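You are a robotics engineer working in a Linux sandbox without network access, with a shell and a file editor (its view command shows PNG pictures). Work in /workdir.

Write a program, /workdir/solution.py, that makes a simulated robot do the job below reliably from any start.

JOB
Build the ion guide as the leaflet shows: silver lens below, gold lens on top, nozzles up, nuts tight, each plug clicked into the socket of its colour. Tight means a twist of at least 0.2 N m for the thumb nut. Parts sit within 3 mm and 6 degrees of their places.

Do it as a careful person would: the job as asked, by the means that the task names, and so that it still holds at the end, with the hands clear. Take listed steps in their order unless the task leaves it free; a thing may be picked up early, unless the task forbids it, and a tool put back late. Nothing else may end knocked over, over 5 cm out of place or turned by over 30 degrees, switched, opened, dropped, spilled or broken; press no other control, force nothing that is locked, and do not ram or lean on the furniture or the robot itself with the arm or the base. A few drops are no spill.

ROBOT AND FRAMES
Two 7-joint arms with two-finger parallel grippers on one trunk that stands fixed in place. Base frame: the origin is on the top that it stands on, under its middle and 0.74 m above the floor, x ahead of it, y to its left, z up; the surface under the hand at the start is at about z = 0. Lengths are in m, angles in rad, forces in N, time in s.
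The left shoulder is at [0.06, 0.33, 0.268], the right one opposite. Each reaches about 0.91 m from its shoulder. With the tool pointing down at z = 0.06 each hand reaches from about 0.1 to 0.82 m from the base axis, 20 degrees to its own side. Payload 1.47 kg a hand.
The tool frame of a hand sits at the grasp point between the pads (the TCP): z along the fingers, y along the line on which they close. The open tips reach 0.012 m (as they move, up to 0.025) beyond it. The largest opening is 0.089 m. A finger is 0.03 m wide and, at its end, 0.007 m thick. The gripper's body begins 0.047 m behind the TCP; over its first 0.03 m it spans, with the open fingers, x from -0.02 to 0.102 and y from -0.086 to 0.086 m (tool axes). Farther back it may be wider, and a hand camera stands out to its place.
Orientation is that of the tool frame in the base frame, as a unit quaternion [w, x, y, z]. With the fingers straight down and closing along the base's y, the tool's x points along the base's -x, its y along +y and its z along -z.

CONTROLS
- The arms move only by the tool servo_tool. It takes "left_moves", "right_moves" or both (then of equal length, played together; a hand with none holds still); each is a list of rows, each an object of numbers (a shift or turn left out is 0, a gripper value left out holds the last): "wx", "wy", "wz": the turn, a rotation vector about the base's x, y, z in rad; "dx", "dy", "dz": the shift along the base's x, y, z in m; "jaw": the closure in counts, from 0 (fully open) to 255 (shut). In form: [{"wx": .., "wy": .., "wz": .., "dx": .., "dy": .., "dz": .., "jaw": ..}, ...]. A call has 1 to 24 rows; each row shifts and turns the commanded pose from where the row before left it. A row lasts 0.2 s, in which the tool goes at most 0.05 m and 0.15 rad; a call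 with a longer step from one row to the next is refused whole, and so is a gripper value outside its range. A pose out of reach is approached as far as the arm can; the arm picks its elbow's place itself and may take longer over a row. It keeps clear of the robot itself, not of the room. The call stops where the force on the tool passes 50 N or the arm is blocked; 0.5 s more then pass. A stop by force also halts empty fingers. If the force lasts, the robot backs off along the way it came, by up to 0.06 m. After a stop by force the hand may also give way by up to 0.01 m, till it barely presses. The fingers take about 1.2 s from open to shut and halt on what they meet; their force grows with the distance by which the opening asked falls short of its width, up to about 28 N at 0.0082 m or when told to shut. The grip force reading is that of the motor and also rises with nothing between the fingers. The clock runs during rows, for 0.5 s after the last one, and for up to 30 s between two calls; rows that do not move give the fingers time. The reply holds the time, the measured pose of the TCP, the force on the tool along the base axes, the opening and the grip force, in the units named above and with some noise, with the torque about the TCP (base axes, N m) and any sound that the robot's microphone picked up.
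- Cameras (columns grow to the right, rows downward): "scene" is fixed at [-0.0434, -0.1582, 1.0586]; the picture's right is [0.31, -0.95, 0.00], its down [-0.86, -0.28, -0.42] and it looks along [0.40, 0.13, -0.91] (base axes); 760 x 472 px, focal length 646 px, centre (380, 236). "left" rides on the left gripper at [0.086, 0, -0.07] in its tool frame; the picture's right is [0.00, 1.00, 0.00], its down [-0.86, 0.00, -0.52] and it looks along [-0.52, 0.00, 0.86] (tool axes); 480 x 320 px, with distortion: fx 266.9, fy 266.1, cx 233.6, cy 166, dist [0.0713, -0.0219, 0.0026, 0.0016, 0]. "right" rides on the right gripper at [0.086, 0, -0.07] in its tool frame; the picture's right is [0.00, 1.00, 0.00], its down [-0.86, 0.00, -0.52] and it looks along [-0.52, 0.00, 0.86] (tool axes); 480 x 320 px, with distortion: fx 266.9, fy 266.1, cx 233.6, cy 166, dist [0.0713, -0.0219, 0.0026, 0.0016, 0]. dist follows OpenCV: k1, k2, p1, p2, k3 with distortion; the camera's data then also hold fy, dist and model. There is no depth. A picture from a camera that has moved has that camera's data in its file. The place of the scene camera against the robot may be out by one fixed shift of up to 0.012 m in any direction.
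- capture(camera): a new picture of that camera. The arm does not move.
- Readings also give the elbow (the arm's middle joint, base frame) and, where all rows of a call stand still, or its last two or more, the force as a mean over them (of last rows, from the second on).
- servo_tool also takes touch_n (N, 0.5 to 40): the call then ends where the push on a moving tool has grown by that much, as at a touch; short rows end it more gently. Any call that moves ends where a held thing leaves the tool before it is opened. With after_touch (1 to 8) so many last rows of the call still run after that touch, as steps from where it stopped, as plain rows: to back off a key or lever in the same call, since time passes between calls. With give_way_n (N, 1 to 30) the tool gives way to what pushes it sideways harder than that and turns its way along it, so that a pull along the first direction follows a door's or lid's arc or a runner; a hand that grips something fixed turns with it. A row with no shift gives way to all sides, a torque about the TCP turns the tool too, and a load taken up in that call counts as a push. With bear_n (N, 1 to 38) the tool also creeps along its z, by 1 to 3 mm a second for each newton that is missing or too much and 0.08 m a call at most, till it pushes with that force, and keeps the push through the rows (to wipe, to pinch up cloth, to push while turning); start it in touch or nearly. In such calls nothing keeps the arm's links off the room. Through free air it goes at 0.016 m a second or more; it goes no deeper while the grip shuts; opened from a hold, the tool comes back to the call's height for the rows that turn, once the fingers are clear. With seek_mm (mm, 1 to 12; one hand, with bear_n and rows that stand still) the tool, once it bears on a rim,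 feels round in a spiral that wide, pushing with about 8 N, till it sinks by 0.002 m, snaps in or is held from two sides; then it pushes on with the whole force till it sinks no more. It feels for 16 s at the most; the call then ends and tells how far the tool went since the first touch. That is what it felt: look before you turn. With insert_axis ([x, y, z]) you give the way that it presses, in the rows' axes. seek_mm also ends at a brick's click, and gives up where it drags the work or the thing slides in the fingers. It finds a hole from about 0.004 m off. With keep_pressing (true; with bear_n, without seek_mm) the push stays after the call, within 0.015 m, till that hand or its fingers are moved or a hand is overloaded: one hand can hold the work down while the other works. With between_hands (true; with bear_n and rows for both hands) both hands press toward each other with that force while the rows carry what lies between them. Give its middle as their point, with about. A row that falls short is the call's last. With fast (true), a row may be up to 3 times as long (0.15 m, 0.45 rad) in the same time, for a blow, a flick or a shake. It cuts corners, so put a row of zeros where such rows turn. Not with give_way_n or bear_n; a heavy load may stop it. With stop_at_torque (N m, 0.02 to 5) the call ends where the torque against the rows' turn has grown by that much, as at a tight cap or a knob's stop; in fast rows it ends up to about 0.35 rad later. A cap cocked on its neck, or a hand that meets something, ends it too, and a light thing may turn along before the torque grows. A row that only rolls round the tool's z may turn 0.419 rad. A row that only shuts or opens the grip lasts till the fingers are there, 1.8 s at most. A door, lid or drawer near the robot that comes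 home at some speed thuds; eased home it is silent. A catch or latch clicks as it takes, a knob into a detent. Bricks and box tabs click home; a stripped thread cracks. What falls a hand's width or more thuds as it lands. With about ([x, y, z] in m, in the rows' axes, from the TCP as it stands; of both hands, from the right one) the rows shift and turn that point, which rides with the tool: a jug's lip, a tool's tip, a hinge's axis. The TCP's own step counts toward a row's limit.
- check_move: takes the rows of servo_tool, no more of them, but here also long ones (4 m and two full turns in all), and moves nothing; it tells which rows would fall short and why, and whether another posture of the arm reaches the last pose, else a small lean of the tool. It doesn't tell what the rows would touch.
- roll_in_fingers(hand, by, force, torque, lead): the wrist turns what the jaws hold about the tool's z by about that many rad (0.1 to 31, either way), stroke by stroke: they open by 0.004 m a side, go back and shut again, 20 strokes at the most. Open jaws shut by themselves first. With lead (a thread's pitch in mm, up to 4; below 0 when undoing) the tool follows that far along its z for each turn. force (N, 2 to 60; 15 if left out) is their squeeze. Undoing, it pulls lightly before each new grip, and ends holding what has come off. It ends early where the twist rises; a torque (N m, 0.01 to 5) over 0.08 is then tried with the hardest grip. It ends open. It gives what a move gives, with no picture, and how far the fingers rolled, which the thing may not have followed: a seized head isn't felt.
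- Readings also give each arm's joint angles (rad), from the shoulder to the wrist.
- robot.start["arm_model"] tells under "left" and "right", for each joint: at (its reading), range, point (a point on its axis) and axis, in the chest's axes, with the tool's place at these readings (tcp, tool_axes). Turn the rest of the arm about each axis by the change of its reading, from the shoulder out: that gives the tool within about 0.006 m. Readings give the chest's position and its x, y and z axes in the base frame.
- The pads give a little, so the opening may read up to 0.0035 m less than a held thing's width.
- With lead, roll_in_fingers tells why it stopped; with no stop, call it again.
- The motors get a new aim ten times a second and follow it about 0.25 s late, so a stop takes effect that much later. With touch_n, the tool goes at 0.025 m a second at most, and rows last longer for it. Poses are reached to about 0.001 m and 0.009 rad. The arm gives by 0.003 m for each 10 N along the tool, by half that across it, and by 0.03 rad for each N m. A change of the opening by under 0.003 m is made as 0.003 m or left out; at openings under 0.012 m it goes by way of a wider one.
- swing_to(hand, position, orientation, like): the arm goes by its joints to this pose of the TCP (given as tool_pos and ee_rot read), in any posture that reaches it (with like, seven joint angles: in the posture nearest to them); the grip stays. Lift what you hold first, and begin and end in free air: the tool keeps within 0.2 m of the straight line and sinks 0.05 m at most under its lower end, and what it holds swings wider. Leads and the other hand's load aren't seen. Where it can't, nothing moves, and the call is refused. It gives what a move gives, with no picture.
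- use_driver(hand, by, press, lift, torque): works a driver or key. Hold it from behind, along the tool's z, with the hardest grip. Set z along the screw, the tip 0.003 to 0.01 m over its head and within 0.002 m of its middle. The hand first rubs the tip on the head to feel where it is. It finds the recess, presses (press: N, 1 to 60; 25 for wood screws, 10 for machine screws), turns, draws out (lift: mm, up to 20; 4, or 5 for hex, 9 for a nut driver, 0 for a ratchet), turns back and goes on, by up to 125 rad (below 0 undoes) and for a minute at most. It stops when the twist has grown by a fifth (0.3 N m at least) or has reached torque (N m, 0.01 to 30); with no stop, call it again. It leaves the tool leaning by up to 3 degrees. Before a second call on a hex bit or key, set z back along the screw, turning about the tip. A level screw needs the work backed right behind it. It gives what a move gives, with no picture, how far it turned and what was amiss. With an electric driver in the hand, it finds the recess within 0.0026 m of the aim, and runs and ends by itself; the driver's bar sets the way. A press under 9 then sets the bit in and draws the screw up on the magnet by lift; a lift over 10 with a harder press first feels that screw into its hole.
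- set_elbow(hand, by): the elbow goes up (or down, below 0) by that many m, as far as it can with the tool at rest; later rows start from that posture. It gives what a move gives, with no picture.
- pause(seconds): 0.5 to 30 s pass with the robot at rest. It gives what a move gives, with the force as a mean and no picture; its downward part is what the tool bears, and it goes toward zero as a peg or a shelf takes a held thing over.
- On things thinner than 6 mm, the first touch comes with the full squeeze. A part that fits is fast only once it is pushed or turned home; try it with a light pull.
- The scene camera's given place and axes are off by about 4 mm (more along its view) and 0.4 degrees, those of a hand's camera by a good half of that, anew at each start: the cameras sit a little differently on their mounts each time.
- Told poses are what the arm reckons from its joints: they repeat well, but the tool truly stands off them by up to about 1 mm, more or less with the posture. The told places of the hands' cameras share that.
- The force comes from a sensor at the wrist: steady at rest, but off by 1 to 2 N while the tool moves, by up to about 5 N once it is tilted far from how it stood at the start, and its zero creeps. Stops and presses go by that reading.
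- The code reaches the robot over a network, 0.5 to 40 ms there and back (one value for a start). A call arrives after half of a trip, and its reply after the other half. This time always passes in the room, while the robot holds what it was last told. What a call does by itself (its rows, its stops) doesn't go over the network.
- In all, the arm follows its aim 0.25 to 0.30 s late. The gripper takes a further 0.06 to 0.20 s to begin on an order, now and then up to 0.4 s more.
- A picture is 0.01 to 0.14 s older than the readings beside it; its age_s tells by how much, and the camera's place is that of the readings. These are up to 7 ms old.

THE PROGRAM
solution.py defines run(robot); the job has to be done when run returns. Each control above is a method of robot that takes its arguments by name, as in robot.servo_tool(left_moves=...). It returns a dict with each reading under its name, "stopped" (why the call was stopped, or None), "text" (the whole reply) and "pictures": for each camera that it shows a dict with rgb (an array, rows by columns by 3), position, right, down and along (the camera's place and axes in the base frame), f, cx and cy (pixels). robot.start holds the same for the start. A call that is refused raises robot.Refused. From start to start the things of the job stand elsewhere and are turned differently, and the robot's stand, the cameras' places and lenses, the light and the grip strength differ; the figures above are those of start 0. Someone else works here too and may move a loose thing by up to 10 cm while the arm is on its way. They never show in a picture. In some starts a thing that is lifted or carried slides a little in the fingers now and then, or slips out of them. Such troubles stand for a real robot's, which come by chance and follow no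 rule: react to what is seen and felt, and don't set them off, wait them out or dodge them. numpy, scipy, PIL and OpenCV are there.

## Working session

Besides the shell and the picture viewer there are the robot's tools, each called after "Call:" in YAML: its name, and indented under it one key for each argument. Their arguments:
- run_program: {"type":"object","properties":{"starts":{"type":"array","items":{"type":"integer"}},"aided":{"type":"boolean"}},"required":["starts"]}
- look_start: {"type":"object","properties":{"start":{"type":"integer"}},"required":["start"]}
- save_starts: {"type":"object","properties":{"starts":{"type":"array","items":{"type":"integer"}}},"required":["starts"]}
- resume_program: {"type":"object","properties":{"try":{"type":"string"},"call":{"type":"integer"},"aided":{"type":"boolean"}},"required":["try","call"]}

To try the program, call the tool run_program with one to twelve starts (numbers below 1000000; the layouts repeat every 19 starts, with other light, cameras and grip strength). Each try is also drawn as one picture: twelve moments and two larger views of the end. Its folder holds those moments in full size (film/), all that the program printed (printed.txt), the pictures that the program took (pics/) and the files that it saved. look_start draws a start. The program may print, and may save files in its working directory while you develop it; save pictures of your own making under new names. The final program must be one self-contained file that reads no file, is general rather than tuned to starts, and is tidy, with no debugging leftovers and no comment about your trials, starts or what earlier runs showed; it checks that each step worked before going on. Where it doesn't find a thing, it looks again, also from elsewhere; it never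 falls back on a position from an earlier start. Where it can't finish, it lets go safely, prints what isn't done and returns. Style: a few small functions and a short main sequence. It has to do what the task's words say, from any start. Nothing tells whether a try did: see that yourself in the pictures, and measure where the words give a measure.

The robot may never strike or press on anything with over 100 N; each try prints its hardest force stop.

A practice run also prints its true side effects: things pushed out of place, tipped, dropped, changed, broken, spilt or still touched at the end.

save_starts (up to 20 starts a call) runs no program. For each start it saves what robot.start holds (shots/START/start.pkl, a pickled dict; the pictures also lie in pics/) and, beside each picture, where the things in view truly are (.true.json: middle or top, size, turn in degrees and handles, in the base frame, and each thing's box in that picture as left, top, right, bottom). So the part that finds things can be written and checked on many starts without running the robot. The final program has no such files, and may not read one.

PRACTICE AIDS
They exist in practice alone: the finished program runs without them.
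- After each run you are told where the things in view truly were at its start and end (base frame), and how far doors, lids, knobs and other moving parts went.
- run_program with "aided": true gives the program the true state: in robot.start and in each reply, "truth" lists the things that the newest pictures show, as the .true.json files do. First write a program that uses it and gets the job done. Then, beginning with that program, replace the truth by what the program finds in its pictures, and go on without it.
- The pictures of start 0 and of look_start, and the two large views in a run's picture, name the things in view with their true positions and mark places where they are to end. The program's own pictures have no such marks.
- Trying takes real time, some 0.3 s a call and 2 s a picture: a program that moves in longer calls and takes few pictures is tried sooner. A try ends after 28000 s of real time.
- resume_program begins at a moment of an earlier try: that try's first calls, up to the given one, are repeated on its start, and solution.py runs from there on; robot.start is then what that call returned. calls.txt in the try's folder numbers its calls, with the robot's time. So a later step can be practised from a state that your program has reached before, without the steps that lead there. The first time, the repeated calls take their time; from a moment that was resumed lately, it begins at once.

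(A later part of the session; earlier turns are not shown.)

```bash
cd /workdir && cat src/f_plan.py src/g_look.py
```

```text
# ---------------------------------------------------------------- choosing how to hold and where to reach

# A part's width, the height on its axis where the pads close, how far the fingertips may reach below that,
# the hand's best and greatest tilt at the part's seat, and the number of turns that leave the part the same.
Hold = collections.namedtuple("Hold", "width height depths best_tilt most_tilt symmetry")
LENS_HOLD = Hold(0.050, 0.002, (0.006, 0.0025), 0.0, 0.1, 2)
PLUG_HOLD = Hold(0.014, 0.022, (0.0058,), -0.6, 0.85, 24)
HOLDS = {
    "silver lens": LENS_HOLD, "gold lens": LENS_HOLD, "red plug": PLUG_HOLD, "blue plug": PLUG_HOLD,
    "yoke": Hold(0.050, 0.005, (0.004,), 0.0, 0.1, 2),
    "spacer": Hold(0.017, 0.006, (0.005,), 0.8, 0.85, 48),
    "rod": Hold(0.008, 0.104, (0.004,), 0.0, 0.2, 24),
    "nut": Hold(0.027, 0.014, (0.008,), 0.0, 0.85, 24),
}
TILTS = (0.0, 0.3, -0.3, 0.6, -0.6, -0.68, 0.8, -0.8, 0.97, -0.97)
# How much wider than a part the fingers open, to take it (as a rule, in a tight spot, round a pillar) and to let go.
SPARE, TIGHT_SPARE, WIDE_SPARE, RELEASE_OPENING = 0.014, 0.007, 0.075, 0.008
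HOVER, SHOVE = 0.05, 0.08
MAST = (-0.02, 0.0)
PILLARS = [((0.06, 0.33), 0.2), ((0.06, -0.33), 0.2), (MAST, 0.14)]
BENDS = [(1.0, 0.0), (0.78, 0.0), (0.85, 0.7)]

# The tool's pose in the part's frame, the width that is held, whether the part can be mounted that way,
# and the number of turns about the part's axis that serve as well.
Grip = collections.namedtuple("Grip", "cost pose width fits_seat symmetry")
# One way to a part: the part's pose, the tool's pose there, the route down to it and the posture at its top.
Reach = collections.namedtuple("Reach", "cost arm grip opening pose tool route joints")


def holding_points(part):
    """Where a part can be held: (drawback, point, turn of the hand, width, depths).
    A drawback of 1 is a makeshift, which serves only to set the part down elsewhere."""
    hold, lies = HOLDS[part.kind], abs(part.pose[2, 2]) < 0.95
    point, yaws = np.array([0, 0, hold.height]), (0, np.pi)[:1 + lies]
    if part.kind == "rod" and abs(part.pose[2, 2]) < 0.7:
        return [(1, [0, 0, 0.075], yaw, 0.016, (0.007,)) for yaw in yaws]
    points = [(0, point, yaw, hold.width, hold.depths) for yaw in yaws]
    if part.kind in PLUGS and lies:
        points += [(0.5, point + [0, 0, 0.006], yaw, hold.width, hold.depths) for yaw in yaws]
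    if hold.symmetry == 2:
        points += [(1, point + [x, 0, 0], 0, hold.width, hold.depths) for x in (-0.028, 0.028)]
    elif abs(part.pose[2, 2]) < 0.1:
        points += [(1, part.shape.middle, yaw + np.pi / 2, 2 * part.shape.extent[2], hold.depths) for yaw in yaws]
    return points


def level_axes(pose):
    """Axes that share a pose's y and have z up: along its own z if that is nearly upright."""
    up = pose[:3, 2] * np.sign(pose[2, 2]) if abs(pose[2, 2]) > 0.9 else [0, 0, 1]
    ahead = np.cross(pose[:3, 1], up)
    ahead /= length(ahead)
    return frame(np.c_[ahead, pose[:3, 1], np.cross(ahead, pose[:3, 1])])


def grips(part):
    """The grips that can take a part as it rests; a tilted pad has its lowest corner under the point that is held."""
    hold, level = HOLDS[part.kind], level_axes(part.pose)
    for drawback, point, yaw, width, depths in holding_points(part):
        for tilt, depth in itertools.product(TILTS, depths):
            side, corner = np.copysign(0.015, tilt), max(1 - abs(tilt) / 0.8, 0) ** 2
            pose = (inverse(part.pose) @ shift(*apply(part.pose, point)) @ level @ spin(yaw)
                    @ pointing([side * corner, 0, -depth], 0, tilt) @ shift(side, 0, -fingertip(width)))
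            seat_tilt = tilt_of(pose)
            fits_seat = drawback < 1 and abs(seat_tilt) < hold.most_tilt
            cost = 1.5 * abs(seat_tilt - hold.best_tilt) if fits_seat else 1 + abs(tilt)
            yield Grip(cost + drawback + 2 * depths.index(depth), pose, width, fits_seat, hold.symmetry)


def pushes(part, heading):
    """The grips that put the shut fingers behind a part, with their side or their lowest edge toward a heading."""
    behind = shift(*apply(part.pose, part.shape.middle)) @ spin(heading)
    back, _, bottom = apply(inverse(behind) @ part.pose, part.shape.skin).min(0)
    for yaw, tilt in itertools.product(turns(4), TILTS[:5]):
        if np.cos(yaw) * tilt > -0.1:
            tool = (behind @ pointing([back - 0.02, 0, bottom + 0.002], yaw, tilt)
                    @ shift(0.015 * np.sign(tilt), 0, -fingertip(0)))
            yield Grip(abs(tilt), inverse(part.pose) @ tool, 0.0, False, 1)


def alike(pose, grip):
    """The poses in which a part looks the same and can be held from above with level jaws."""
    poses = np.array([pose @ spin(angle) for angle in turns(grip.symmetry)])
    slope = np.abs(poses[:, 2, 1])
    return poses[((poses @ grip.pose)[:, 2, 2] < -0.5) & (slope < slope.min() + 0.1)]


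def hand_gap(tool, openings, bodies):
    """The room that is left round the hand in a pose; below zero it does not fit there."""
    jaws = [fingers(round(1000 * opening)) for opening in openings]
    lowest = [apply(tool, shape.skin)[:, 2].min() for shape in (HAND, *jaws)]
    if lowest[0] < 0.004 or min(lowest) < -0.001:
        return -1.0
    return min(clearance(HAND, tool, bodies) - 0.004, *(clearance(shape, tool, bodies) - 0.0006 for shape in jaws))


def crowding(tool, opening):
    """Grows from 0 to 1 as the hand nears the robot itself; at 1 the robot won't go there."""
    jaws = fingers(round(1000 * opening))
    return 1 - min(clearance(shape, tool, [(ROBOT_BERTH, UPRIGHT)], 0.05) for shape in (HAND, jaws)) / 0.05


def hand_fits(tool, opening, bodies):
    return hand_gap(tool, [opening], bodies) > 0 and crowding(tool, opening) < 1


def is_hidden(point, eye, bodies):
    return any(shape.hides(apply(inverse(pose), eye), apply(inverse(pose), [point]))[0] for shape, pose in bodies)


def berthed(pose, share=1.0):
    """The nearest pose that is well away from the robot's own pillars."""
    for pillar, berth in PILLARS:
        away = pose[:2, 3] - pillar
        pose = shift(*away * max(share * berth / length(away) - 1, 0)) @ pose
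    return pose


def hemmed_in(pose):
    """How much closer a pose is to one of the robot's pillars than is comfortable."""
    return length((berthed(pose) - pose)[:2, 3])


def route_to(tool, height, share=0.0, righting=0.0):
    """Five poses from a height down to a tool pose. With a share of the berth round the robot's pillars,
    the hand comes down that far out, with some of its tilt righted, and then goes in along its fingers."""
    righted = pitch(-righting * tilt_of(tool) / 3)
    hover = tool @ shift(z=-HOVER) @ righted if share else shift(z=HOVER) @ tool
    corner = berthed(hover, share) @ righted @ righted
    return np.array([*(shift(z=share * (height - corner[2, 3])) @ corner for share in (1, 0.5, 0)), hover, tool])


def is_upright(route):
    return np.allclose(route[0, :2, 3], route[-1, :2, 3])


def way_is_free(bench, part, way, postures, bodies):
    """Whether the arm's links, its hand and the part that it carries keep clear of everything on a way."""
    points, tools = way.arm.links(postures), [*way.route[:-1], *map(halfway, way.route, way.route[1:])]
    carried = [] if is_upright(way.route) else tools @ inverse(way.grip.pose)
    return (points[:, 2].min() > 0.08 and length(points[:, :2] - MAST).min() > 0.1
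            and length(points[:, None] - bench.other(way.arm).parked_links).min() > 0.15
            and all(shape.distance(apply(inverse(pose), points)).min() > 0.095 for shape, pose in bodies[1:])
            and all(hand_fits(tool, way.opening, bodies) for tool in tools)
            and all(clearance(part.shape, pose, bodies) > 0 for pose in carried))


def reach(bench, arm, part, pose, grip, spare, slides=(0.0,)):
    """The best way for an arm to a part in a pose, or None. The hand is open by `spare` there;
    where it has no room, it may stop short by one of the slides."""
    bodies, poses, opening = bench.bodies(part), alike(pose, grip), min(grip.width + spare, WIDE_OPEN)
    if not len(poses):
        return None
    height = TRAVEL_HEIGHT + HOLDS[part.kind].height
    bends = BENDS if spare != RELEASE_OPENING and hemmed_in(pose) else [()]
    routes = [route_to(tool, height, *bend) for bend in bends for tool in poses @ grip.pose]
    swivels, routes = np.repeat([0, -0.7, 0.7], len(routes)), np.array(3 * routes)
    postures, ease = arm.follow(routes, swivels)
    costs, best = 0.1 / np.maximum(ease, 1e-3) + np.abs(swivels) + 5 * spare + (spare == TIGHT_SPARE), None
    for i in np.argsort(costs)[:np.count_nonzero(ease > 0.04)]:
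        if best and best.cost < costs[i] + 0.3:
            break
        for slide in slides:
            tool = shift(z=slide) @ routes[i, -1]
            gap = hand_gap(tool, (grip.width, opening), bodies)
            if gap > 0:
                risks = crowding(tool, opening), bench.misgiving(arm, tool)
                hidden = is_hidden(apply(pose, part.shape.middle), (tool @ arm.mount)[:3, 3], bodies)
                cost = costs[i] + 10 * slide + max(0, 1 - gap / 0.008) + 2 * sum(risks) + hidden
                route = route_to(tool, height) if slide else routes[i]
                way = Reach(cost, arm, grip, opening, poses[i % len(poses)], tool, route, postures[i, 0])
                better = not best or cost < best.cost
                if better and max(risks) < 1 and way_is_free(bench, part, way, postures[i], bodies):
                    best = way
                break
    return best


def takings(bench, part, options, seat=None):
    """The reaches that can take a part with one of the grips, the better grips first; with a seat, only those
    that lead on to it. Close to a pillar, wide open fingers may pass on either side of it."""
    spares = [SPARE, *[WIDE_SPARE] * int(hemmed_in(part.pose) > 0.06), *[TIGHT_SPARE] * part.strayed]
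    for grip, arm in itertools.product(sorted(options, key=lambda grip: grip.cost), bench.arms):
        leave = None if seat is None else way_to_seat(bench, arm, part, grip, seat)
        if seat is None or leave:
            if take := cheapest(filter(None, (reach(bench, arm, part, part.pose, grip, spare) for spare in spares))):
                yield take._replace(cost=take.cost + grip.cost + (leave.cost if leave else 0))


def way_to_seat(bench, arm, part, grip, seat):
    """The best reach that brings a part, held in a grip, to its seat or far down the studs, or None."""
    slides = np.arange(0, max((STUD_TOP - 0.055 - seat[2, 3]) * (part.kind in ON_STUDS), 0.001), 0.008)
    plan = functools.partial(reach, bench, arm, part, seat, grip, RELEASE_OPENING, slides)
    return bench.recall((arm, part), grip.pose, plan) if grip.fits_seat else None


def taking_for_seat(bench, part, seat):
    """The best reach that takes a part so that it can go straight to its seat, or None."""
    best = None
    for take in takings(bench, part, grips(part), seat):
        if best and best.cost < take.grip.cost + 2:
            break
        best = cheapest(filter(None, (best, take)))
    return best


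def free_spots(bench, part):
    """Resting poses for a part on the bare table, the roomiest and easiest to reach first."""
    points = grid(np.arange(0.14, 0.45, 0.02), np.arange(-0.36, 0.37, 0.02), 0.005).reshape(-1, 3)
    room = np.min([shape.distance(apply(inverse(pose), points)) for shape, pose in bench.bodies(part)], 0)
    merit = np.minimum(room - part.shape.radius, 0.06) - 0.1 * length(points - [0.3, 0, 0])
    for pillar, berth in PILLARS:
        merit -= 0.4 * np.maximum(berth + 0.05 - length(points[:, :2] - pillar), 0)
    for _ in range(8):
        best = merit.argmax()
        for rest, _, angles in RESTS[part.kind] * bool(room[best] > part.shape.radius + 0.005):
            if apply(rest, part.shape.skin)[:, 2].min() < 0.001:
                yield from (shift(*points[best, :2]) @ spin(angle) @ rest for angle in angles[::len(angles) // 6 or 1])
        merit[length(points - points[best]) < 0.07] = -1


def ways_aside(bench, arm, part, grip, seat):
    """The reaches that set a part, held in a grip, on a free spot; with a seat, only spots that lead on to it."""
    slots, spots = bench.free_slots(part) if part.kind in ("rod", *PLUGS) else [], list(free_spots(bench, part))
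    for spot in slots + spots if part.kind == "rod" else spots + slots:
        with part.supposed_at(spot):
            onward = None if seat is None else bench.recall(part, spot, lambda: taking_for_seat(bench, part, seat))
        if (seat is None or onward) and (leave := reach(bench, arm, part, spot, grip, RELEASE_OPENING)):
            yield leave._replace(cost=leave.cost + (onward.cost if onward else 0))


def cheapest(ways, among=8):
    return min(itertools.islice(ways, among), key=lambda way: way.cost, default=None)


def taking_for_detour(bench, part, seat):
    """A reach that takes a part so that it can be set down where it is better to take, or None."""
    takes = sorted(itertools.islice(takings(bench, part, grips(part)), 12), key=lambda take: take.cost)
    for goal, take in itertools.product((seat, None)[:1 + (part.detours < 3)], takes):
        if any(ways_aside(bench, take.arm, part, take.grip, goal)):
            return take._replace(grip=take.grip._replace(fits_seat=False))
    return None


def shovings(bench, part):
    """The reaches from which a part that can't be taken can be pushed to where it can, each with its push."""
    bodies, across = bench.bodies(part), part.pose[:2, 1]
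    for heading in np.arctan2(across[1], across[0]) + turns(8 if part.shape.radius < 0.03 else 4):
        path = [shift(run * np.cos(heading), run * np.sin(heading)) for run in np.linspace(0, SHOVE, 5)[1:]]
        with part.supposed_at(path[-1] @ part.pose):
            onward = next(takings(bench, part, grips(part)), None)
        if not onward or any(clearance(part.shape, step @ part.pose, bodies) < 0 for step in path):
            continue
        for grip, arm in itertools.product(pushes(part, heading), bench.arms):
            way = reach(bench, arm, part, part.pose, grip, 0.0)
            if way and all(hand_fits(step @ way.tool, way.opening, bodies) for step in path):
                yield way._replace(cost=way.cost + grip.cost + onward.cost), path[-1]


# ---------------------------------------------------------------- looking

# Bearing, distance, tilt and turn of a hand for each picture of a look over the table.
LOOKOUTS = [(90, 0.24, 0.05, 0), (38, 0.38, 0.3, 0), (-5, 0.43, 0.45, 0), (-38, 0.47, 0.45, 0),
            (-35, 0.28, 0.1, 0), (-68, 0.22, 0, 0), (-55, 0.27, 0.2, 1.0), (20, 0.27, 0.05, 0)]

# How far a pose may be off before a fit: shifts along and turns about x, y and z.
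ON_TABLE = (0.004, 0.004, 0.0003, 0.002, 0.002, 0.1)
ASKEW = (0.004, 0.004, 0.006, 0.15, 0.15, 0.1)
FROM_ASIDE = (0.004, 0.004, 0.001, 0.003, 0.003, 0.05)
ON_SEAT = (0.0004, 0.0004, 0.004, 0.01, 0.01, 0.01)
IN_FINGERS = (0.001, 0.0002, 0.001, 0.003, 0.015, 0.003)
SLID_IN_FINGERS = (0.003, 0.0002, 0.005, 0.003, 0.1, 0.003)
NUDGES = [(0, 0), (0.004, 0), (-0.004, 0), (0, 0.004), (0, -0.004)]


def measure(bench, thing, guess, views, doubt=ON_TABLE):
    """A thing's pose as the views show it, and how well its edges and its paint agree with them (0 to 1)."""
    with thing.supposed_at(guess):
        views = [view.behind(bench.bodies(thing)[1:]) for view in views]
    pose, share = refine(thing.shape, guess, views, doubt)
    return pose, share * paint_share(thing.kind, pose, views)


def settled(shape, pose, bodies):
    """A pose, raised or lowered by a few mm if the shape then rests on the table or on the bodies."""
    trials = [shift(z=rise) @ pose for rise in np.arange(-0.007, 0.008, 0.001)]
    free = [min(apply(trial, shape.skin)[:, 2].min(), clearance(shape, trial, bodies)) > -0.0005 for trial in trials]
    return next((trial for trial, below, here in zip(trials[1:], free, free[1:]) if here and not below), pose)


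def best_fit(bench, thing, guess, views):
    """Like measure, but tries a part with unlike ends both ways round, and one that has strayed also askew."""
    fits = [measure(bench, thing, guess, views)]
    if thing.kind in PLUGS or thing.kind == "nut" and thing.strayed:
        pivot = shift(*thing.shape.solids[1, :3] if abs(guess[2, 2]) < 0.7 else thing.shape.middle)
        fits.append(measure(bench, thing, guess @ pivot @ UPSIDE_DOWN @ inverse(pivot), views))
    pose, quality = max(fits, key=lambda fit: fit[1])
    if thing.strayed and thing.kind in HOLDS and len(views) > 1 and quality > 0.05:
        askew, askew_quality = measure(bench, thing, pose, views, ASKEW)
        if askew_quality > quality + 0.08:
            return settled(thing.shape, askew, bench.bodies(thing)), askew_quality
    return pose, quality


def measure_held(bench, arm, views):
    """Corrects where the held part sits in the fingers; it takes clear signs to believe that it has slid."""
    part, views = arm.load, [view.behind(bench.bodies()[1:]) for view in views]

    def fit(offset, doubt, handicap=0.0, swing=0.0):
        pads = shift(*apply(offset, [0, 0, HOLDS[part.kind].height]))
        rest = pitch(swing) @ inverse(pads) @ offset
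        v, share = align(part.shape, views, lambda w, view: inverse(view.mount) @ pads @ twist(w) @ rest,
                         doubt, reaches=(10, 5, 2.5, 1.5))
        return share - handicap, pads @ twist(v) @ rest

    slid = shift(*-0.006 * arm.pose[2, :3]) @ arm.as_taken
    fits = [fit(arm.as_taken, IN_FINGERS), fit(part.offset, IN_FINGERS), fit(slid, SLID_IN_FINGERS, 0.17),
            *(fit(arm.as_taken, SLID_IN_FINGERS, 0.17, swing) for swing in (0, 0.14, -0.14))]
    share, part.offset = max(fits, key=lambda fit: fit[0])
    if share < 0.15:
        raise Setback(f"the {part.kind} does not sit in the fingers as it should")
    return share


def survey(bench, arm, turn):
    views = []
    for bearing, radius, tilt, own_turn in LOOKOUTS:
        with contextlib.suppress(Blocked):
            bench.travel(arm, arm.lookout(bearing, radius, tilt, own_turn + turn))
            views.append(arm.look())
    if arm.tint is None:
        arm.tint = table_tint(views)
        for view in views:
            view.balance(arm.tint)
    return views


def best_views(views, thing, pose):
    points = apply(pose, thing.shape.skin[::5])
    merits = [view.sees(points).mean() / length(view.camera[:3, 3] - points.mean(0)) for view in views]
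    return [views[i] for i in np.argsort(merits)[-3:]]


def guesses(bench, thing, views):
    """Poses in which a thing may be, as (how likely, pose)."""
    bodies, rests = bench.bodies(thing), RESTS[thing.kind]
    anywhere = thing.strayed and thing.kind in HOLDS
    for (rest, z, angles), ledge in itertools.product(rests, LEDGES + STACK_LEDGES) if anywhere else [(rests[0], 0)]:
        rest = shift(z=ledge) @ rest, z + ledge, angles
        region = (BACK_OF_TABLE if thing is bench.leaflet else TABLE_TOP if ledge in LEDGES
                  else bench.flange.pose[:2, 3] + [[-0.14], [0.14]])
        for score, pose in candidates(thing.kind, rest, views, region, bodies[1:], 3 + len(bench.all(thing.kind))):
            pose = settled(thing.shape, pose, bodies) if ledge else pose
            middle = apply(pose, thing.shape.middle)
            taken = any(length(middle - apply(place, shape.middle)) < 0.015 for shape, place in bodies
                        if shape.radius < 2 * thing.shape.radius)
            gap = clearance(thing.shape, pose, bodies)
            if thing.kind not in HOLDS or not taken and gap > -0.006 and (gap < 0.002 or not ledge):
                yield score, pose
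    if anywhere and thing.bound_for is not None:
        for rise in np.arange(0, STUD_TOP - thing.bound_for[2, 3], 0.006) if thing.kind in ON_STUDS else (0, 0.004):
            yield 0.5, shift(z=rise) @ thing.bound_for
    if anywhere and thing.kind == "rod":
        for slot in bench.free_slots(thing):
            yield from ((0.5, slot @ lean) for lean in [UPRIGHT, *LEANING_IN_BORE])


def locate(bench, thing, views):
    """Finds a thing in the views, unless they show that it has stayed where it was."""
    def fit(score, guess):
        pose, quality = best_fit(bench, thing, guess, best_views(views, thing, guess))
        misses = sum(length((pose - missed)[:3, 3]) < 0.01 for missed in thing.missed_at)
        return np.sqrt(score * quality) * 0.8 ** min(misses, 3), pose

    least = 0.15 if thing.lost else max(0.25, fit(1.0, thing.pose)[0])
    if least < 0.45:
        merit, pose = max((fit(*guess) for guess in guesses(bench, thing, views)), key=lambda f: f[0], default=(0, 0))
        if merit > least:
            thing.put(level_across(pose) if thing.kind in HOLDS and HOLDS[thing.kind].symmetry > 2 else pose)


def level_across(pose):
    """The pose of a round part, turned about its axis until its y is level."""
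    return pose @ spin(np.arctan2(pose[2, 1], pose[2, 0]))


def search(bench, views, wanted):
    """Looks over the table, from new places each time, until the wanted things are found."""
    for attempt in range(3):
        if attempt or not views:
            turn = next(bench.survey_turns)
            views += [view for arm in bench.arms if not arm.load for view in survey(bench, arm, turn)]
        for thing in wanted:
            locate(bench, thing, views)
        if not any(thing.lost for thing in wanted):
            return
    raise Failure("not found: " + ", ".join(thing.kind for thing in wanted if thing.lost))


def calibrate(bench, arm):
    """Finds how a hand's camera truly sits, from pictures of the flange taken all round."""
    flange, views = bench.flange, []
    toward = flange.pose[:2, 3] - arm.pivots[0, :2]
    middle = [*(arm.pivots[0, :2] + toward * np.clip(length(toward), 0.28, 0.52) / length(toward)), 0.23]
    facing = np.arctan2(toward[1], toward[0]) + np.pi
    bench.travel(arm, shift(z=0.06) @ pointing(middle, facing - 2.36))
    for turn, aside, tilt in ((-2.36, 0, 0), (-0.79, 0, 0), (0, -0.06, 0), (0, 0, -0.4), (0, 0, 0.4),
                              (0.79, 0, 0), (1.57, 0.06, 0), (2.36, 0, 0)):
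        arm.move(pointing(middle, facing + turn) @ shift(0, aside, -0.05 * tilt) @ pitch(tilt) @ shift(0.12 * tilt))
        views.append(arm.look())
    arm.move(shift(z=0.06) @ arm.aim)
    v, share = align(flange.shape, views,
                     lambda w, view: inverse(view.camera @ twist(w[:6])) @ shift(*w[6:9]) @ flange.pose @ spin(w[9]),
                     [0.0025, 0.0025, 0.005, 0.004, 0.004, 0.004, 0.005, 0.005, 0.0002, 0.05], (10, 6, 4, 2.5, 1.5, 1.5))
    if share < 0.5:
        raise Missing(flange)
    arm.mount[:], arm.calibrated = arm.mount @ twist(v[:6]), True
    flange.put(shift(*v[6:9]) @ flange.pose @ spin(v[9]))


def get_to_know(bench):
    """Finds the flange, calibrates the cameras on it and finds everything else."""
    views = []
    search(bench, views, [bench.leaflet, bench.flange])
    for arm in reversed(bench.arms):
        if not arm.calibrated:
            calibrate(bench, arm)
    search(bench, views, bench.things)
    return True
```

```bash
cd /workdir && cat src/h_skills.py src/i_main.py; cat dev/hooks.py dev/build.py dev/dbg.py
```

```text
# ---------------------------------------------------------------- handling

# Where to try an entry (mm along and across the camera's line of sight, along which it judges least well).
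HOPS = sorted(itertools.product(range(4, -5, -1), (0, 0.9, -0.9, 1.8, -1.8)), key=lambda hop: hop[0] ** 2 + 3 * hop[1] ** 2)[:25]
PIN_LENGTH, BORE_LENGTH, PLUG_FORCES = 0.009, 0.012, (28, 38)
THREAD_PITCH, NUT_HOME, NUT_TORQUE, LEAST_TORQUE = 0.001, 0.160, 0.35, 0.26


def come_over(bench, way):
    arm, bench.last_way = way.arm, way
    bench.travel(arm, way.route[0], way.joints)
    if not arm.load:
        arm.set_jaws(way.opening)
    if not arm.could_go(*way.route[2:], *way.route[3::-1]):
        raise Blocked(f"the {arm.side} arm can't get down there")
    arm.way = way


def back_out(arm):
    """Leaves the work by the route on which the hand came; where that is barred, it first edges away from the robot."""
    for _ in range(3 if arm.way else 0):
        route = arm.way.route
        nearest = length(route[:, :3, 3] - arm.aim[:3, 3]).argmin()
        rise = shift(z=max(route[0, 2, 3] - arm.aim[2, 3], 0)) @ arm.aim
        if arm.move(*[rise] if is_upright(route) else route[:max(nearest, 1)][::-1]) or not hemmed_in(arm.aim):
            break
        away = (berthed(arm.aim) - arm.aim)[:2, 3]
        arm.move(shift(*0.02 * away / length(away), 0.005) @ arm.aim, touch_n=10)
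    arm.way = None


def reach_round(bench, part, way):
    """Puts the open fingers round a part, after a close look at it."""
    arm, (corner, hover) = way.arm, way.route[2:4]
    come_over(bench, way)
    arm.go(corner, hover)
    views = [arm.look()]
    pose, quality = max((best_fit(bench, part, shift(*nudge) @ way.pose, views) for nudge in NUDGES), key=lambda f: f[1])
    if quality < 0.3:
        raise Missing(part)
    part.put(pose, part.carrier)
    if length(turn_between(pose, way.pose)) > 0.3:
        raise Setback(f"the {part.kind} lies otherwise than it seemed")
    tool = pose @ way.grip.pose
    arm.go(pose @ inverse(way.pose) @ halfway(hover, way.tool))
    if not arm.move(tool, touch_n=7) and not arm.is_at(tool):
        raise Setback(f"something is in the way of the {part.kind}")


def pick(bench, part, way):
    arm = way.arm
    reach_round(bench, part, way)
    arm.set_jaws(0)
    if abs(arm.opening - way.grip.width) > 0.003:
        raise Missing(part)
    arm.as_taken = inverse(way.grip.pose)
    arm.as_taken[[0, 2], 3] = (inverse(arm.pose) @ part.pose)[[0, 2], 3]
    arm.load, arm.grip, part.carrier, part.offset = part, way.grip, arm, arm.as_taken
    back_out(arm)


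def shove(bench, part, way, push):
    """Pushes a part over the table with the side of a finger."""
    arm = way.arm
    reach_round(bench, part, way)
    start, part.detours = arm.aim, part.detours + 1
    arm.move(push @ start, touch_n=10)
    arm.move(start)
    raise Missing(part)


def release(arm, pose, carrier=None):
    """Lets go of the held part, which then has a given pose, and backs out."""
    part, arm.load = arm.load, None
    part.put(pose, carrier)
    arm.set_jaws(arm.opening + RELEASE_OPENING)
    back_out(arm)


def set_down(bench, way):
    """Sets the held part on the table, into the rack or into the stand."""
    arm, part = way.arm, way.arm.load
    come_over(bench, way)
    arm.go(shift(z=HOVER) @ way.tool)
    if part.kind in ("rod", *PLUGS) and way.pose[2, 2] > 0.9:
        holder, depth = (bench.rack, BORE_LENGTH) if part.kind == "rod" else (bench.stand, PIN_LENGTH)
        slot = inverse(holder.pose) @ way.pose
        steady(bench, arm, [arm.look()], holder)
        feel_in(bench, arm, holder, shift(z=depth) @ slot)
        lead_down(arm, (holder.pose @ slot @ inverse(part.offset))[2, 3])
        release(arm, holder.pose @ slot)
    else:
        arm.lower(HOVER + 0.002, 6)
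        release(arm, way.pose)
    part.detours += 1


def remeasure(bench, thing, views, held=None):
    """Measures the flange, the rack or a mounted part anew; what stands on the table is taken to stand level."""
    views, guess = [view.behind([(held.shape, view.tool @ held.offset)] if held else []) for view in views], thing.pose
    if not thing.carrier:
        guess = shift(*guess[:2, 3]) @ spin(np.arctan2(guess[1, 0], guess[0, 0]))
    pose, quality = measure(bench, thing, guess, views, FROM_ASIDE)
    if quality < 0.2:
        raise Missing(thing)
    thing.put(pose, thing.carrier)


def steady(bench, arm, views, anchor):
    """Measures the held part, for good, and the thing that is to take it."""
    measure_held(bench, arm, views)
    arm.as_taken = arm.load.offset
    remeasure(bench, anchor, views, arm.load)


def sight(bench, arm, over):
    """Measures the flange and the held part from both sides of a pose over the studs."""
    views = []
    for side in (-0.04, 0.04):
        arm.go(over @ shift(y=side))
        views.append(arm.look())
    steady(bench, arm, views, bench.flange)
    arm.go(over)


def aside(tool, hop):
    across = tool[:3, 1]
    return shift(*0.001 * (hop[0] * np.cross(across, [0, 0, 1]) + hop[1] * across)) @ tool


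def feel_in(bench, arm, anchor, entry):
    """Lowers the held part into its entry, a pose on the anchor; where it meets a rim, it tries a little aside."""
    part, is_socket = arm.load, arm.load.kind in PLUGS and anchor is bench.flange

    def hover(height):
        return shift(z=height) @ anchor.pose @ entry @ inverse(part.offset)

    arm.go(hover(0.008))
    for count, hop in enumerate(HOPS):
        if count % 8 == 0 or part.kind == "rod":
            views = [arm.look()]
            measure_held(bench, arm, views)
            if anchor is not bench.flange and count % 8 == 0:
                remeasure(bench, anchor, views, part)
        arm.go(aside(hover(0.004), hop))
        if arm.lower(0.010, 6, speed=0.01) > 0.008 or is_socket and count % 8 == 1 and arm.seek(PLUG_FORCES[0]) > 0.005:
            return
        arm.go(shift(z=0.005) @ arm.aim)
    raise Setback(f"the {part.kind} does not go in")


def lead_down(arm, bottom):
    """Leads the held part down its studs or its hole until the tool is at a height; eases it past what it meets."""
    line = arm.aim
    for count, hop in enumerate(HOPS[:7]):
        if count:
            arm.go(aside(shift(z=arm.aim[2, 3] + 0.003 - line[2, 3]) @ line, hop))
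        arm.lower(arm.aim[2, 3] - bottom + 0.002, 10)
        if arm.pose[2, 3] < bottom + 0.003:
            return
    raise Setback(f"the {arm.load.kind} does not go down")


def click_in(arm, bottom):
    for force in PLUG_FORCES:
        if not arm.clicked:
            arm.lower(arm.aim[2, 3] - bottom + 0.014, force, speed=0.01)
    if not arm.clicked:
        raise Setback(f"the {arm.load.kind} does not click in")


def inspect(bench, arm, part, leeway):
    """Looks at a part that was just mounted, slantwise from above; tells how much higher it sits than it should."""
    across = arm.aim[:3, 1]
    arm.move(pointing([*part.pose[:2, 3], TRAVEL_HEIGHT], np.arctan2(-across[0], across[1])) @ shift(0.06))
    views = [arm.look()]
    remeasure(bench, bench.flange, views)
    pose, quality = measure(bench, part, part.pose, views, ON_SEAT)
    if quality < 0.2 or abs(pose[2, 3] - part.pose[2, 3]) > leeway:
        raise Missing(part)
    return pose[2, 3] - part.pose[2, 3]


def mount(bench, way, anchor):
    """Brings the held part to its seat, as far down as the hand has room, and lets go."""
    arm, part = way.arm, way.arm.load
    seat, height = inverse(anchor.pose) @ way.pose, way.pose[2, 3]
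    seated, part.bound_for = way.pose @ way.grip.pose, way.pose
    come_over(bench, way)
    sight(bench, arm, shift(z=STUD_TOP + 0.02 - height) @ seated)
    arm.clicked = False
    feel_in(bench, arm, anchor, shift(z=STUD_TOP - height if part.kind in ON_STUDS else PIN_LENGTH) @ seat)
    bottom = (anchor.pose @ seat @ inverse(part.offset) + way.tool - seated)[2, 3]
    (click_in if part.kind in PLUGS else lead_down)(arm, bottom)
    release(arm, anchor.pose @ seat, anchor)
    if part.kind not in PLUGS:
        inspect(bench, arm, part, 0.005)
    part.mounted = True


def screw(bench, nut, height):
    """Screws a nut down to a height over the flange's foot; tells whether it came tight before that."""
    way = cheapest(takings(bench, nut, [next(grips(nut))]))
    if not way:
        raise Setback("a nut can't be reached")
    arm, tight = way.arm, False
    reach_round(bench, nut, way)
    for _ in range(6):
        angle = (nut.offset[2, 3] - height) / THREAD_PITCH * 2 * np.pi
        if tight or angle < 1:
            break
        reply = arm.command("roll_in_fingers", hand=arm.side, by=min(angle, 20), lead=1000 * THREAD_PITCH, torque=NUT_TORQUE)
        nut.offset = shift(z=-THREAD_PITCH * reply.get("fingers rolled", 0) / (2 * np.pi)) @ nut.offset
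        slip = re.search(r"at about ([0-9.]+) N m", arm.stopped)
        arm.aim, tight = arm.pose, float(slip[1]) > LEAST_TORQUE if slip else "twist" in arm.stopped
    back_out(arm)
    if (lag := inspect(bench, arm, nut, 0.009)) > 0.004:
        nut.offset = shift(z=lag) @ nut.offset
    return tight and nut.offset[2, 3] < NUT_HOME + 0.003


def tighten(bench):
    """Runs both nuts down and tightens them by turns: one alone would tip the upper yoke over on the rods."""
    nuts = bench.all("nut", mounted=True)
    for _ in range(6):
        height = min(max(nut.offset[2, 3] for nut in nuts) - 0.0013, NUT_HOME + 0.0005)
        if all([screw(bench, nut, min(height, nut.offset[2, 3] - 0.0005)) for nut in nuts]):
            return True
    raise Failure("the nuts do not come tight")


# ---------------------------------------------------------------- the job

def at(x, y, z):
    return shift(x / 1000, y / 1000, z / 1000)


# The leaflet's steps: a part, the thing that takes it, and its seat on that thing (mm).
STEPS = [
    ("red plug", "flange", at(-SOCKET_X, SOCKET_Y, 19)), ("blue plug", "flange", at(SOCKET_X, SOCKET_Y, 19)),
    ("silver lens", "flange", at(0, 0, 18)),
    *(("spacer", "flange", at(x, 0, 22)) for x in (-STUD_X, STUD_X)),
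    ("yoke", "flange", at(0, 0, 34)),
    *(("rod", "yoke", at(x, y, 1)) for x, y in ROD_HOLES),
    ("yoke", "flange", at(0, 0, 134)),
    *(("spacer", "flange", at(x, 0, 144)) for x in (-STUD_X, STUD_X)),
    ("gold lens", "flange", at(0, 0, 156)),
    *(("nut", "flange", at(x, 0, 166)) for x in (-STUD_X, STUD_X)),
]
ATTEMPTS = 24


def fetch(bench, kind, seat):
    """Picks up a part of a kind, if possible so that it can go straight to its seat; gives the arm that holds it."""
    parts = [part for part in bench.all(kind) if part.strayed] or bench.all(kind)
    for plan, part in itertools.product((taking_for_seat, taking_for_detour), parts):
        if way := plan(bench, part, seat):
            pick(bench, part, way)
            return way.arm
    part = min(parts, key=lambda part: len(part.missed_at))
    if part.strayed and part.detours < 6:
        if choice := min(shovings(bench, part), key=lambda choice: choice[0].cost, default=None):
            shove(bench, part, *choice)
    if len(part.missed_at) < 3:
        raise Missing(part)
    bench.start_afresh(f"no {kind} can be reached")


def install(bench, kind, anchor_kind, seat):
    """Moves a part of a kind to its seat, or to where it is better to take; tells whether the seat is filled."""
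    anchor = bench.all(anchor_kind, mounted=anchor_kind != "flange")[0]
    goal, bench.plans = anchor.pose @ seat, {}
    for part in bench.all(kind):
        if kind not in PLUGS and length((part.pose - goal)[:3, 3]) < 0.004 and part.carrier not in bench.arms:
            part.put(goal, anchor)
            part.mounted = True
            return True
    arm = next((arm for arm in bench.arms if arm.load), None) or fetch(bench, kind, goal)
    holding, bench.plans = (bench, arm, arm.load, arm.grip), {}
    direct = way_to_seat(*holding, goal)
    if not direct or bench.regrip:
        if way := cheapest(ways_aside(*holding, goal)) or cheapest(ways_aside(*holding, None)):
            set_down(bench, way)
            return False
    if not direct:
        bench.start_afresh(f"there is no place for the {kind}")
    mount(bench, direct, anchor)
    return True


def recover(bench, setback):
    """Gets the hands clear, notes what not to try again, and looks for what has gone astray."""
    missing = isinstance(setback, Missing)
    bench.regrip = type(setback) is Setback and any(arm.load for arm in bench.arms)
    if bench.last_way and not (missing and setback.thing.lost):
        bench.dead_ends.append(bench.last_way)
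    bench.last_way = None
    if missing:
        (bench.flange if setback.thing.mounted else setback.thing).lose()
    for arm in bench.arms:
        if arm.way and not arm.load and arm.opening < arm.way.opening - 0.003:
            arm.set_jaws(arm.way.opening)
        back_out(arm)
    loose = [thing for thing in bench.things if not thing.mounted and thing.carrier not in bench.arms]
    if any(thing.strayed and thing.lost for thing in loose):
        search(bench, [], loose)


def persist(bench, task, *arguments):
    """Works at a task until it tells that it is done."""
    setback = None
    bench.dead_ends.clear()
    for _ in range(ATTEMPTS):
        try:
            bench.regrip = False
            if setback:
                recover(bench, setback)
            if task(bench, *arguments):
                return
            setback = None
        except Setback as error:
            setback = error
    raise Failure(str(setback or "too many attempts"))


def put_away(bench, arm):
    """Sets the held part on a free spot, if need be just as it is held."""
    bench.dead_ends.clear()
    for way in itertools.islice(ways_aside(bench, arm, arm.load, arm.grip, None), 4):
        with contextlib.suppress(Blocked):
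            return set_down(bench, way)
        back_out(arm)
    over = shift(*(next(free_spots(bench, arm.load)) - arm.load.pose)[:2, 3]) @ arm.aim
    arm.move(over)
    arm.lower(over[2, 3], 6)
    release(arm, arm.load.pose)
    arm.move(over)


def leave_off(bench):
    """Sets down what is still held and takes the hands clear."""
    for arm in sorted(bench.arms, key=lambda arm: not arm.way and not arm.load):
        for _ in range(3):
            with contextlib.suppress(Setback):
                back_out(arm)
                if arm.load:
                    put_away(bench, arm)
                arm.swing(arm.parking)
                break


def run(robot):
    bench = Bench(robot)
    for arm in bench.arms:
        arm.move(shift(z=0.34 - arm.aim[2, 3]) @ arm.aim)
    try:
        persist(bench, get_to_know)
        for step in STEPS:
            persist(bench, install, *step)
        persist(bench, tighten)
    except Failure as failure:
        loose = [thing.kind for thing in bench.things if thing.kind in HOLDS and not thing.mounted]
        print(f"Not finished: {failure}. Not mounted: {', '.join(loose) or 'nothing'}. The nuts are not both tight.")
    leave_off(bench)
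# ---- dev hooks
import pickle, time, os, traceback, re
np.set_printoptions(precision=4, suppress=True, linewidth=200)
LOG = open('log.txt', 'w'); STATE = {'n': 0, 'clock': 0, 'truth': [], 'caps': 0}
TN = {'guide flange':'flange','entrance lens':'silver lens','exit lens':'gold lens','rod yoke':'yoke','lens spacer':'spacer','pole rod':'rod','thumb nut':'nut','red shorting plug':'red plug','blue shorting plug':'blue plug','plug stand':'stand','rod stand':'rack','ion guide leaflet':'leaflet','lens rest':'tray'}
def log(*a): print('%d %.0f' % (STATE['n'], STATE['clock']), *a, file=LOG, flush=True)
class Spy:
    def __init__(s, robot): s._r = robot; s.start = robot.start; s.Refused = robot.Refused
    def __getattr__(s, name):
        f = getattr(s._r, name)
        def call(**k):
            STATE['n'] += 1
            try: r = f(**k)
            except s._r.Refused as e:
                log('   REFUSED', name, str(e)[:200]); raise
            STATE['clock'] = r.get('clock', STATE['clock'])
            if name == 'check_move':
                if 'fall short' in r['text']: log('   CHECK', r['text'][:200])
                return r
            if name == 'capture': STATE['truth'] = r.get('truth', []); STATE['caps'] += 1; return r
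            h = k.get('hand') or ('left' if 'left_moves' in k else 'right' if 'right_moves' in k else None)
            if h:
                rows = k.get(h + '_moves', []); o = {a: b for a, b in k.items() if 'moves' not in a and a not in ('hand', 'position', 'orientation', 'like')}
                d = np.array([[x.get(c, 0) for c in ('dx', 'dy', 'dz')] for x in rows]).sum(0) * 1000 if rows else ''
                extra = {a: b for a, b in r.items() if not a.startswith(('left_', 'right_', 'chest')) and a not in ('text', 'pictures', 'clock', 'stopped', 'truth') and 'allow a turn' not in a and 'head pan' not in a}
                log('   .', name[:5], h[0], np.round(d, 1) if rows else '', rows[0].get('jaw', '') if rows else '', o or '', '->', np.round(np.array(r[h + '_tool_pos']) * 1000, 1), 'F', r[h + '_contact_force'], 'Tz', r[h + '_ft_torque'][2], 'w', r[h + '_opening'], re.sub(r'stopped in row \d+ \(\w+ hand\): ', 'STOP ', r['stopped'] or '').replace('the force on the tool changed by as much as was asked', 'touch').split(';')[0][:90], extra or '')
            return r
        return call
def truth_of(kind, pose):
    c = apply(pose, SHAPES[kind].middle); T = [t for t in STATE['truth'] if TN.get(t['name']) == kind]
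    if not T: return ''
    t = min(T, key=lambda t: length(c - t['centre']))
    return 'err %s tilt %s yaw %s' % (np.round((c - t['centre']) * 1000, 1), t['tilt'], t['yaw'])
def wrapf(name, before=None, after=None):
    f = globals()[name]
    def g(*a, **k):
        t0 = time.process_time(); m = before(*a, **k) if before else None
        r = f(*a, **k)
        if after: after(r, m, time.process_time() - t0, *a, **k)
        return r
    globals()[name] = g
def rv(a, b): return np.round(turn_between(a, b), 3)
wrapf('measure', None, lambda r, m, t, bench, thing, guess, *a, **k: STATE.get('quiet') or log('  measure', thing.kind, 'q %.2f' % r[1], 'moved', np.round((r[0] - guess)[:3, 3] * 1000, 1), rv(guess, r[0]), truth_of(thing.kind, r[0]), ))
def held_log(r, m, t, bench, arm, v):
    part = arm.load; m = arm.as_taken
    log('  held', part.kind, 'q %.2f' % r, 'moved', np.round((apply(part.offset, part.shape.middle) - apply(m, part.shape.middle)) * 1000, 1), rv(m, part.offset), truth_of(part.kind, part.pose))
wrapf('measure_held', None, held_log)
def fit_log(r, m, t, bench, thing, guess, views):
    STATE['quiet'] = m
    if not m and np.allclose(guess, bench.last_way.pose): rec('measure', thing, guess, views, bench, args=()); STATE['fits'] = []
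    if not m:
        STATE['fits'].append(r)
        if len(STATE['fits']) == len(NUDGES):
            p, q = max(STATE['fits'], key=lambda f: f[1]); g = bench.last_way.pose
            log('  measure', thing.kind, 'q %.2f' % q, 'moved', np.round((p - g)[:3, 3] * 1000, 1), rv(g, p), truth_of(thing.kind, p))
wrapf('best_fit', lambda *a: (STATE.get('quiet'), STATE.update(quiet=1))[0], fit_log)
def located(r, m, t, bench, thing, views):
    STATE.update(quiet=0)
    if thing.lost or thing.strayed or not np.allclose(m, thing.pose) and m[2, 3] > -1: log(' LOCATE', thing.kind, '%.1fs' % t, np.round(apply(thing.pose, thing.shape.middle), 3), 'axis', np.round(thing.pose[:3, 2], 2), truth_of(thing.kind, thing.pose))
wrapf('locate', lambda bench, thing, views: (STATE.update(quiet=1), thing.pose)[1], located)
def desc(w): return '%s c%.1f w%.0f tilt %.2f at %s J%s' % (w.arm.side, w.cost, w.opening * 1000, np.arctan2(w.tool[2, 0], -w.tool[2, 2]), np.round(w.tool[:3, 3], 3), np.round(w.joints, 1))
wrapf('reach_round', lambda bench, part, way: log('PICK', part.kind, desc(way)))
wrapf('shove', lambda bench, part, way, push: log('SHOVE', part.kind, np.round(push[:2, 3], 3)))
for nm in ('set_down', 'mount'): wrapf(nm, lambda bench, way, *a, nm=nm: log(nm.upper(), way.arm.load.kind, desc(way)))
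def flatten(bench):
    objs = [*bench.arms, *bench.things]; ix = lambda o: None if o is None else [o is x for x in objs].index(True)
    return dict(arms=[{k: v for k, v in vars(a).items() if k not in ('robot', 'load', 'grip', 'way')} for a in bench.arms],
                things=[(t.kind, t.offset, ix(t.carrier), t.mounted, t.strayed) for t in bench.things], n=STATE['n'])
def unflatten(d, robot):
    bench = Bench.__new__(Bench); bench.arms = []; bench.dead_ends = []; bench.last_way = None; bench.regrip = False
    for v in d['arms']:
        a = Arm.__new__(Arm); vars(a).update(v); a.robot = robot; a.load = a.grip = a.way = a.as_taken = None; bench.arms.append(a)
    bench.things = [Thing(k, o) for k, o, *_ in d['things']]; objs = [*bench.arms, *bench.things]
    for t, (k, o, c, m, l) in zip(bench.things, d['things']): t.carrier = None if c is None else objs[c]; t.mounted = m; t.strayed = l is True
    bench.leaflet, bench.flange, bench.rack, bench.stand = (bench.all(k)[0] for k in FIXTURES); bench.plans = {}; bench.survey_turns = itertools.cycle((0.0, 0.7, -0.7))
    return bench
def begin(bench, task, *a):
    STATE['step'] = STATE.get('step', -2) + 1
    log('STEP', STATE['step'], task.__name__, a[0] if a and isinstance(a[0], str) else ''); pickle.dump(dict(flatten(bench), step=STATE['step']), open('state_%02d_%04d.pkl' % (max(STATE['step'], 0), STATE['n']), 'wb'))
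wrapf('persist', begin)
wrapf('calibrate', lambda b, arm: arm.mount.copy(), lambda r, m, t, b, arm: log('CAL', arm.side, np.round((inverse(m) @ arm.mount)[:3, 3] * 1000, 1), rv(m, arm.mount), truth_of('flange', b.flange.pose)))
REC = {'views': {}, 'calls': []}
_look = Arm.look
def look(self):
    v = _look(self); v.n = STATE['caps']
    REC['views'][v.n] = dict(call=STATE['n'], side=self.side, tool=v.tool, mount=self.mount, opening=self.opening, tint=self.tint, truth=STATE['truth'])
    return v
Arm.look = look
def rec(name, thing, pose, views, bench=None, **k):
    REC['calls'].append(dict(name=name, n=STATE['n'], kind=thing.kind, pose=pose, offset=thing.offset.copy(), views=[v.n for v in views], bound_for=thing.bound_for, strayed=thing.strayed,
        things=bench and [(t.kind, t.pose if t.carrier not in bench.arms else None, t.offset, t is thing, t.mounted) for t in bench.things], **k))
wrapf('measure', lambda bench, thing, guess, views, *a, **k: STATE.get('quiet') or rec('measure', thing, guess, views, bench, args=a))
wrapf('measure_held', lambda bench, arm, views: rec('held', arm.load, arm.load.pose, views, bench, as_taken=arm.as_taken))
wrapf('locate', lambda bench, thing, views: thing.strayed and thing.lost and rec('locate', thing, thing.pose, views, bench))
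wrapf('recover', lambda b, e: log('RECOVER', repr(e)))
real_run = run
def run(robot):
    try: real_run(Spy(robot))
    except Exception as e:
        log(traceback.format_exc()); print('FAILED', repr(e)[:100])
    log('END'); pickle.dump(REC, open('rec.pkl', 'wb'))
import glob,sys
def build(extra=(),out='/workdir/solution.py'):
    s=''.join(open(f).read() for f in sorted(glob.glob('/workdir/src/*.py')))
    for e in extra: s+='\n\n'+open(e).read()
    open(out,'w').write(s); return s
if __name__=='__main__': print(len(build(sys.argv[1:]).splitlines()),'lines')
__name__='x'
exec(open('/workdir/dev/evalplan.py').read())
_h=open('/workdir/dev/hooks.py').read()
exec(_h[_h.index('def unflatten'):_h.index('def begin')])
def state(run,step):
    f=sorted(glob.glob('/workdir/runs/%s/state_%02d_*.pkl'%(run,step)))[-1]
    return unflatten(pickle.load(open(f,'rb')),None)
def plot(b,extra=(),name='/tmp/map.png',S=900):
    im=np.full((int(.8*S),int(1.3*S),3),255,np.uint8)
    def px(p): return np.round(np.c_[(0.65-p[:,1])*S,(0.7-p[:,0])*S]).astype(int)
    for sh,po,c in [(ROBOT_BERTH,UPRIGHT,(200,200,200))]+[(s,p,(0,0,0)) for s,p in b.bodies()]+[(s,p,(255,0,0)) for s,p in extra]:
        for u in px(apply(po,sh.skin)): cv2.circle(im,tuple(u),0,c,-1)
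    for t in b.things:
        if not t.lost and t.kind!='rod': cv2.putText(im,t.kind[:6],tuple(px(t.pose[None,:3,3])[0]+[8,0]),0,.4,(0,0,255))
    cv2.imwrite(name,im[...,::-1])
def desc(w): return w and '%s c%.1f w%.0f tilt %.2f seat-tilt %.2f fits %s at %s J%s' % (w.arm.side, w.cost, w.opening * 1000, tilt_of(w.tool), tilt_of(w.grip.pose), w.grip.fits_seat, np.round(w.tool[:3, 3], 3), np.round(w.joints, 1))
```

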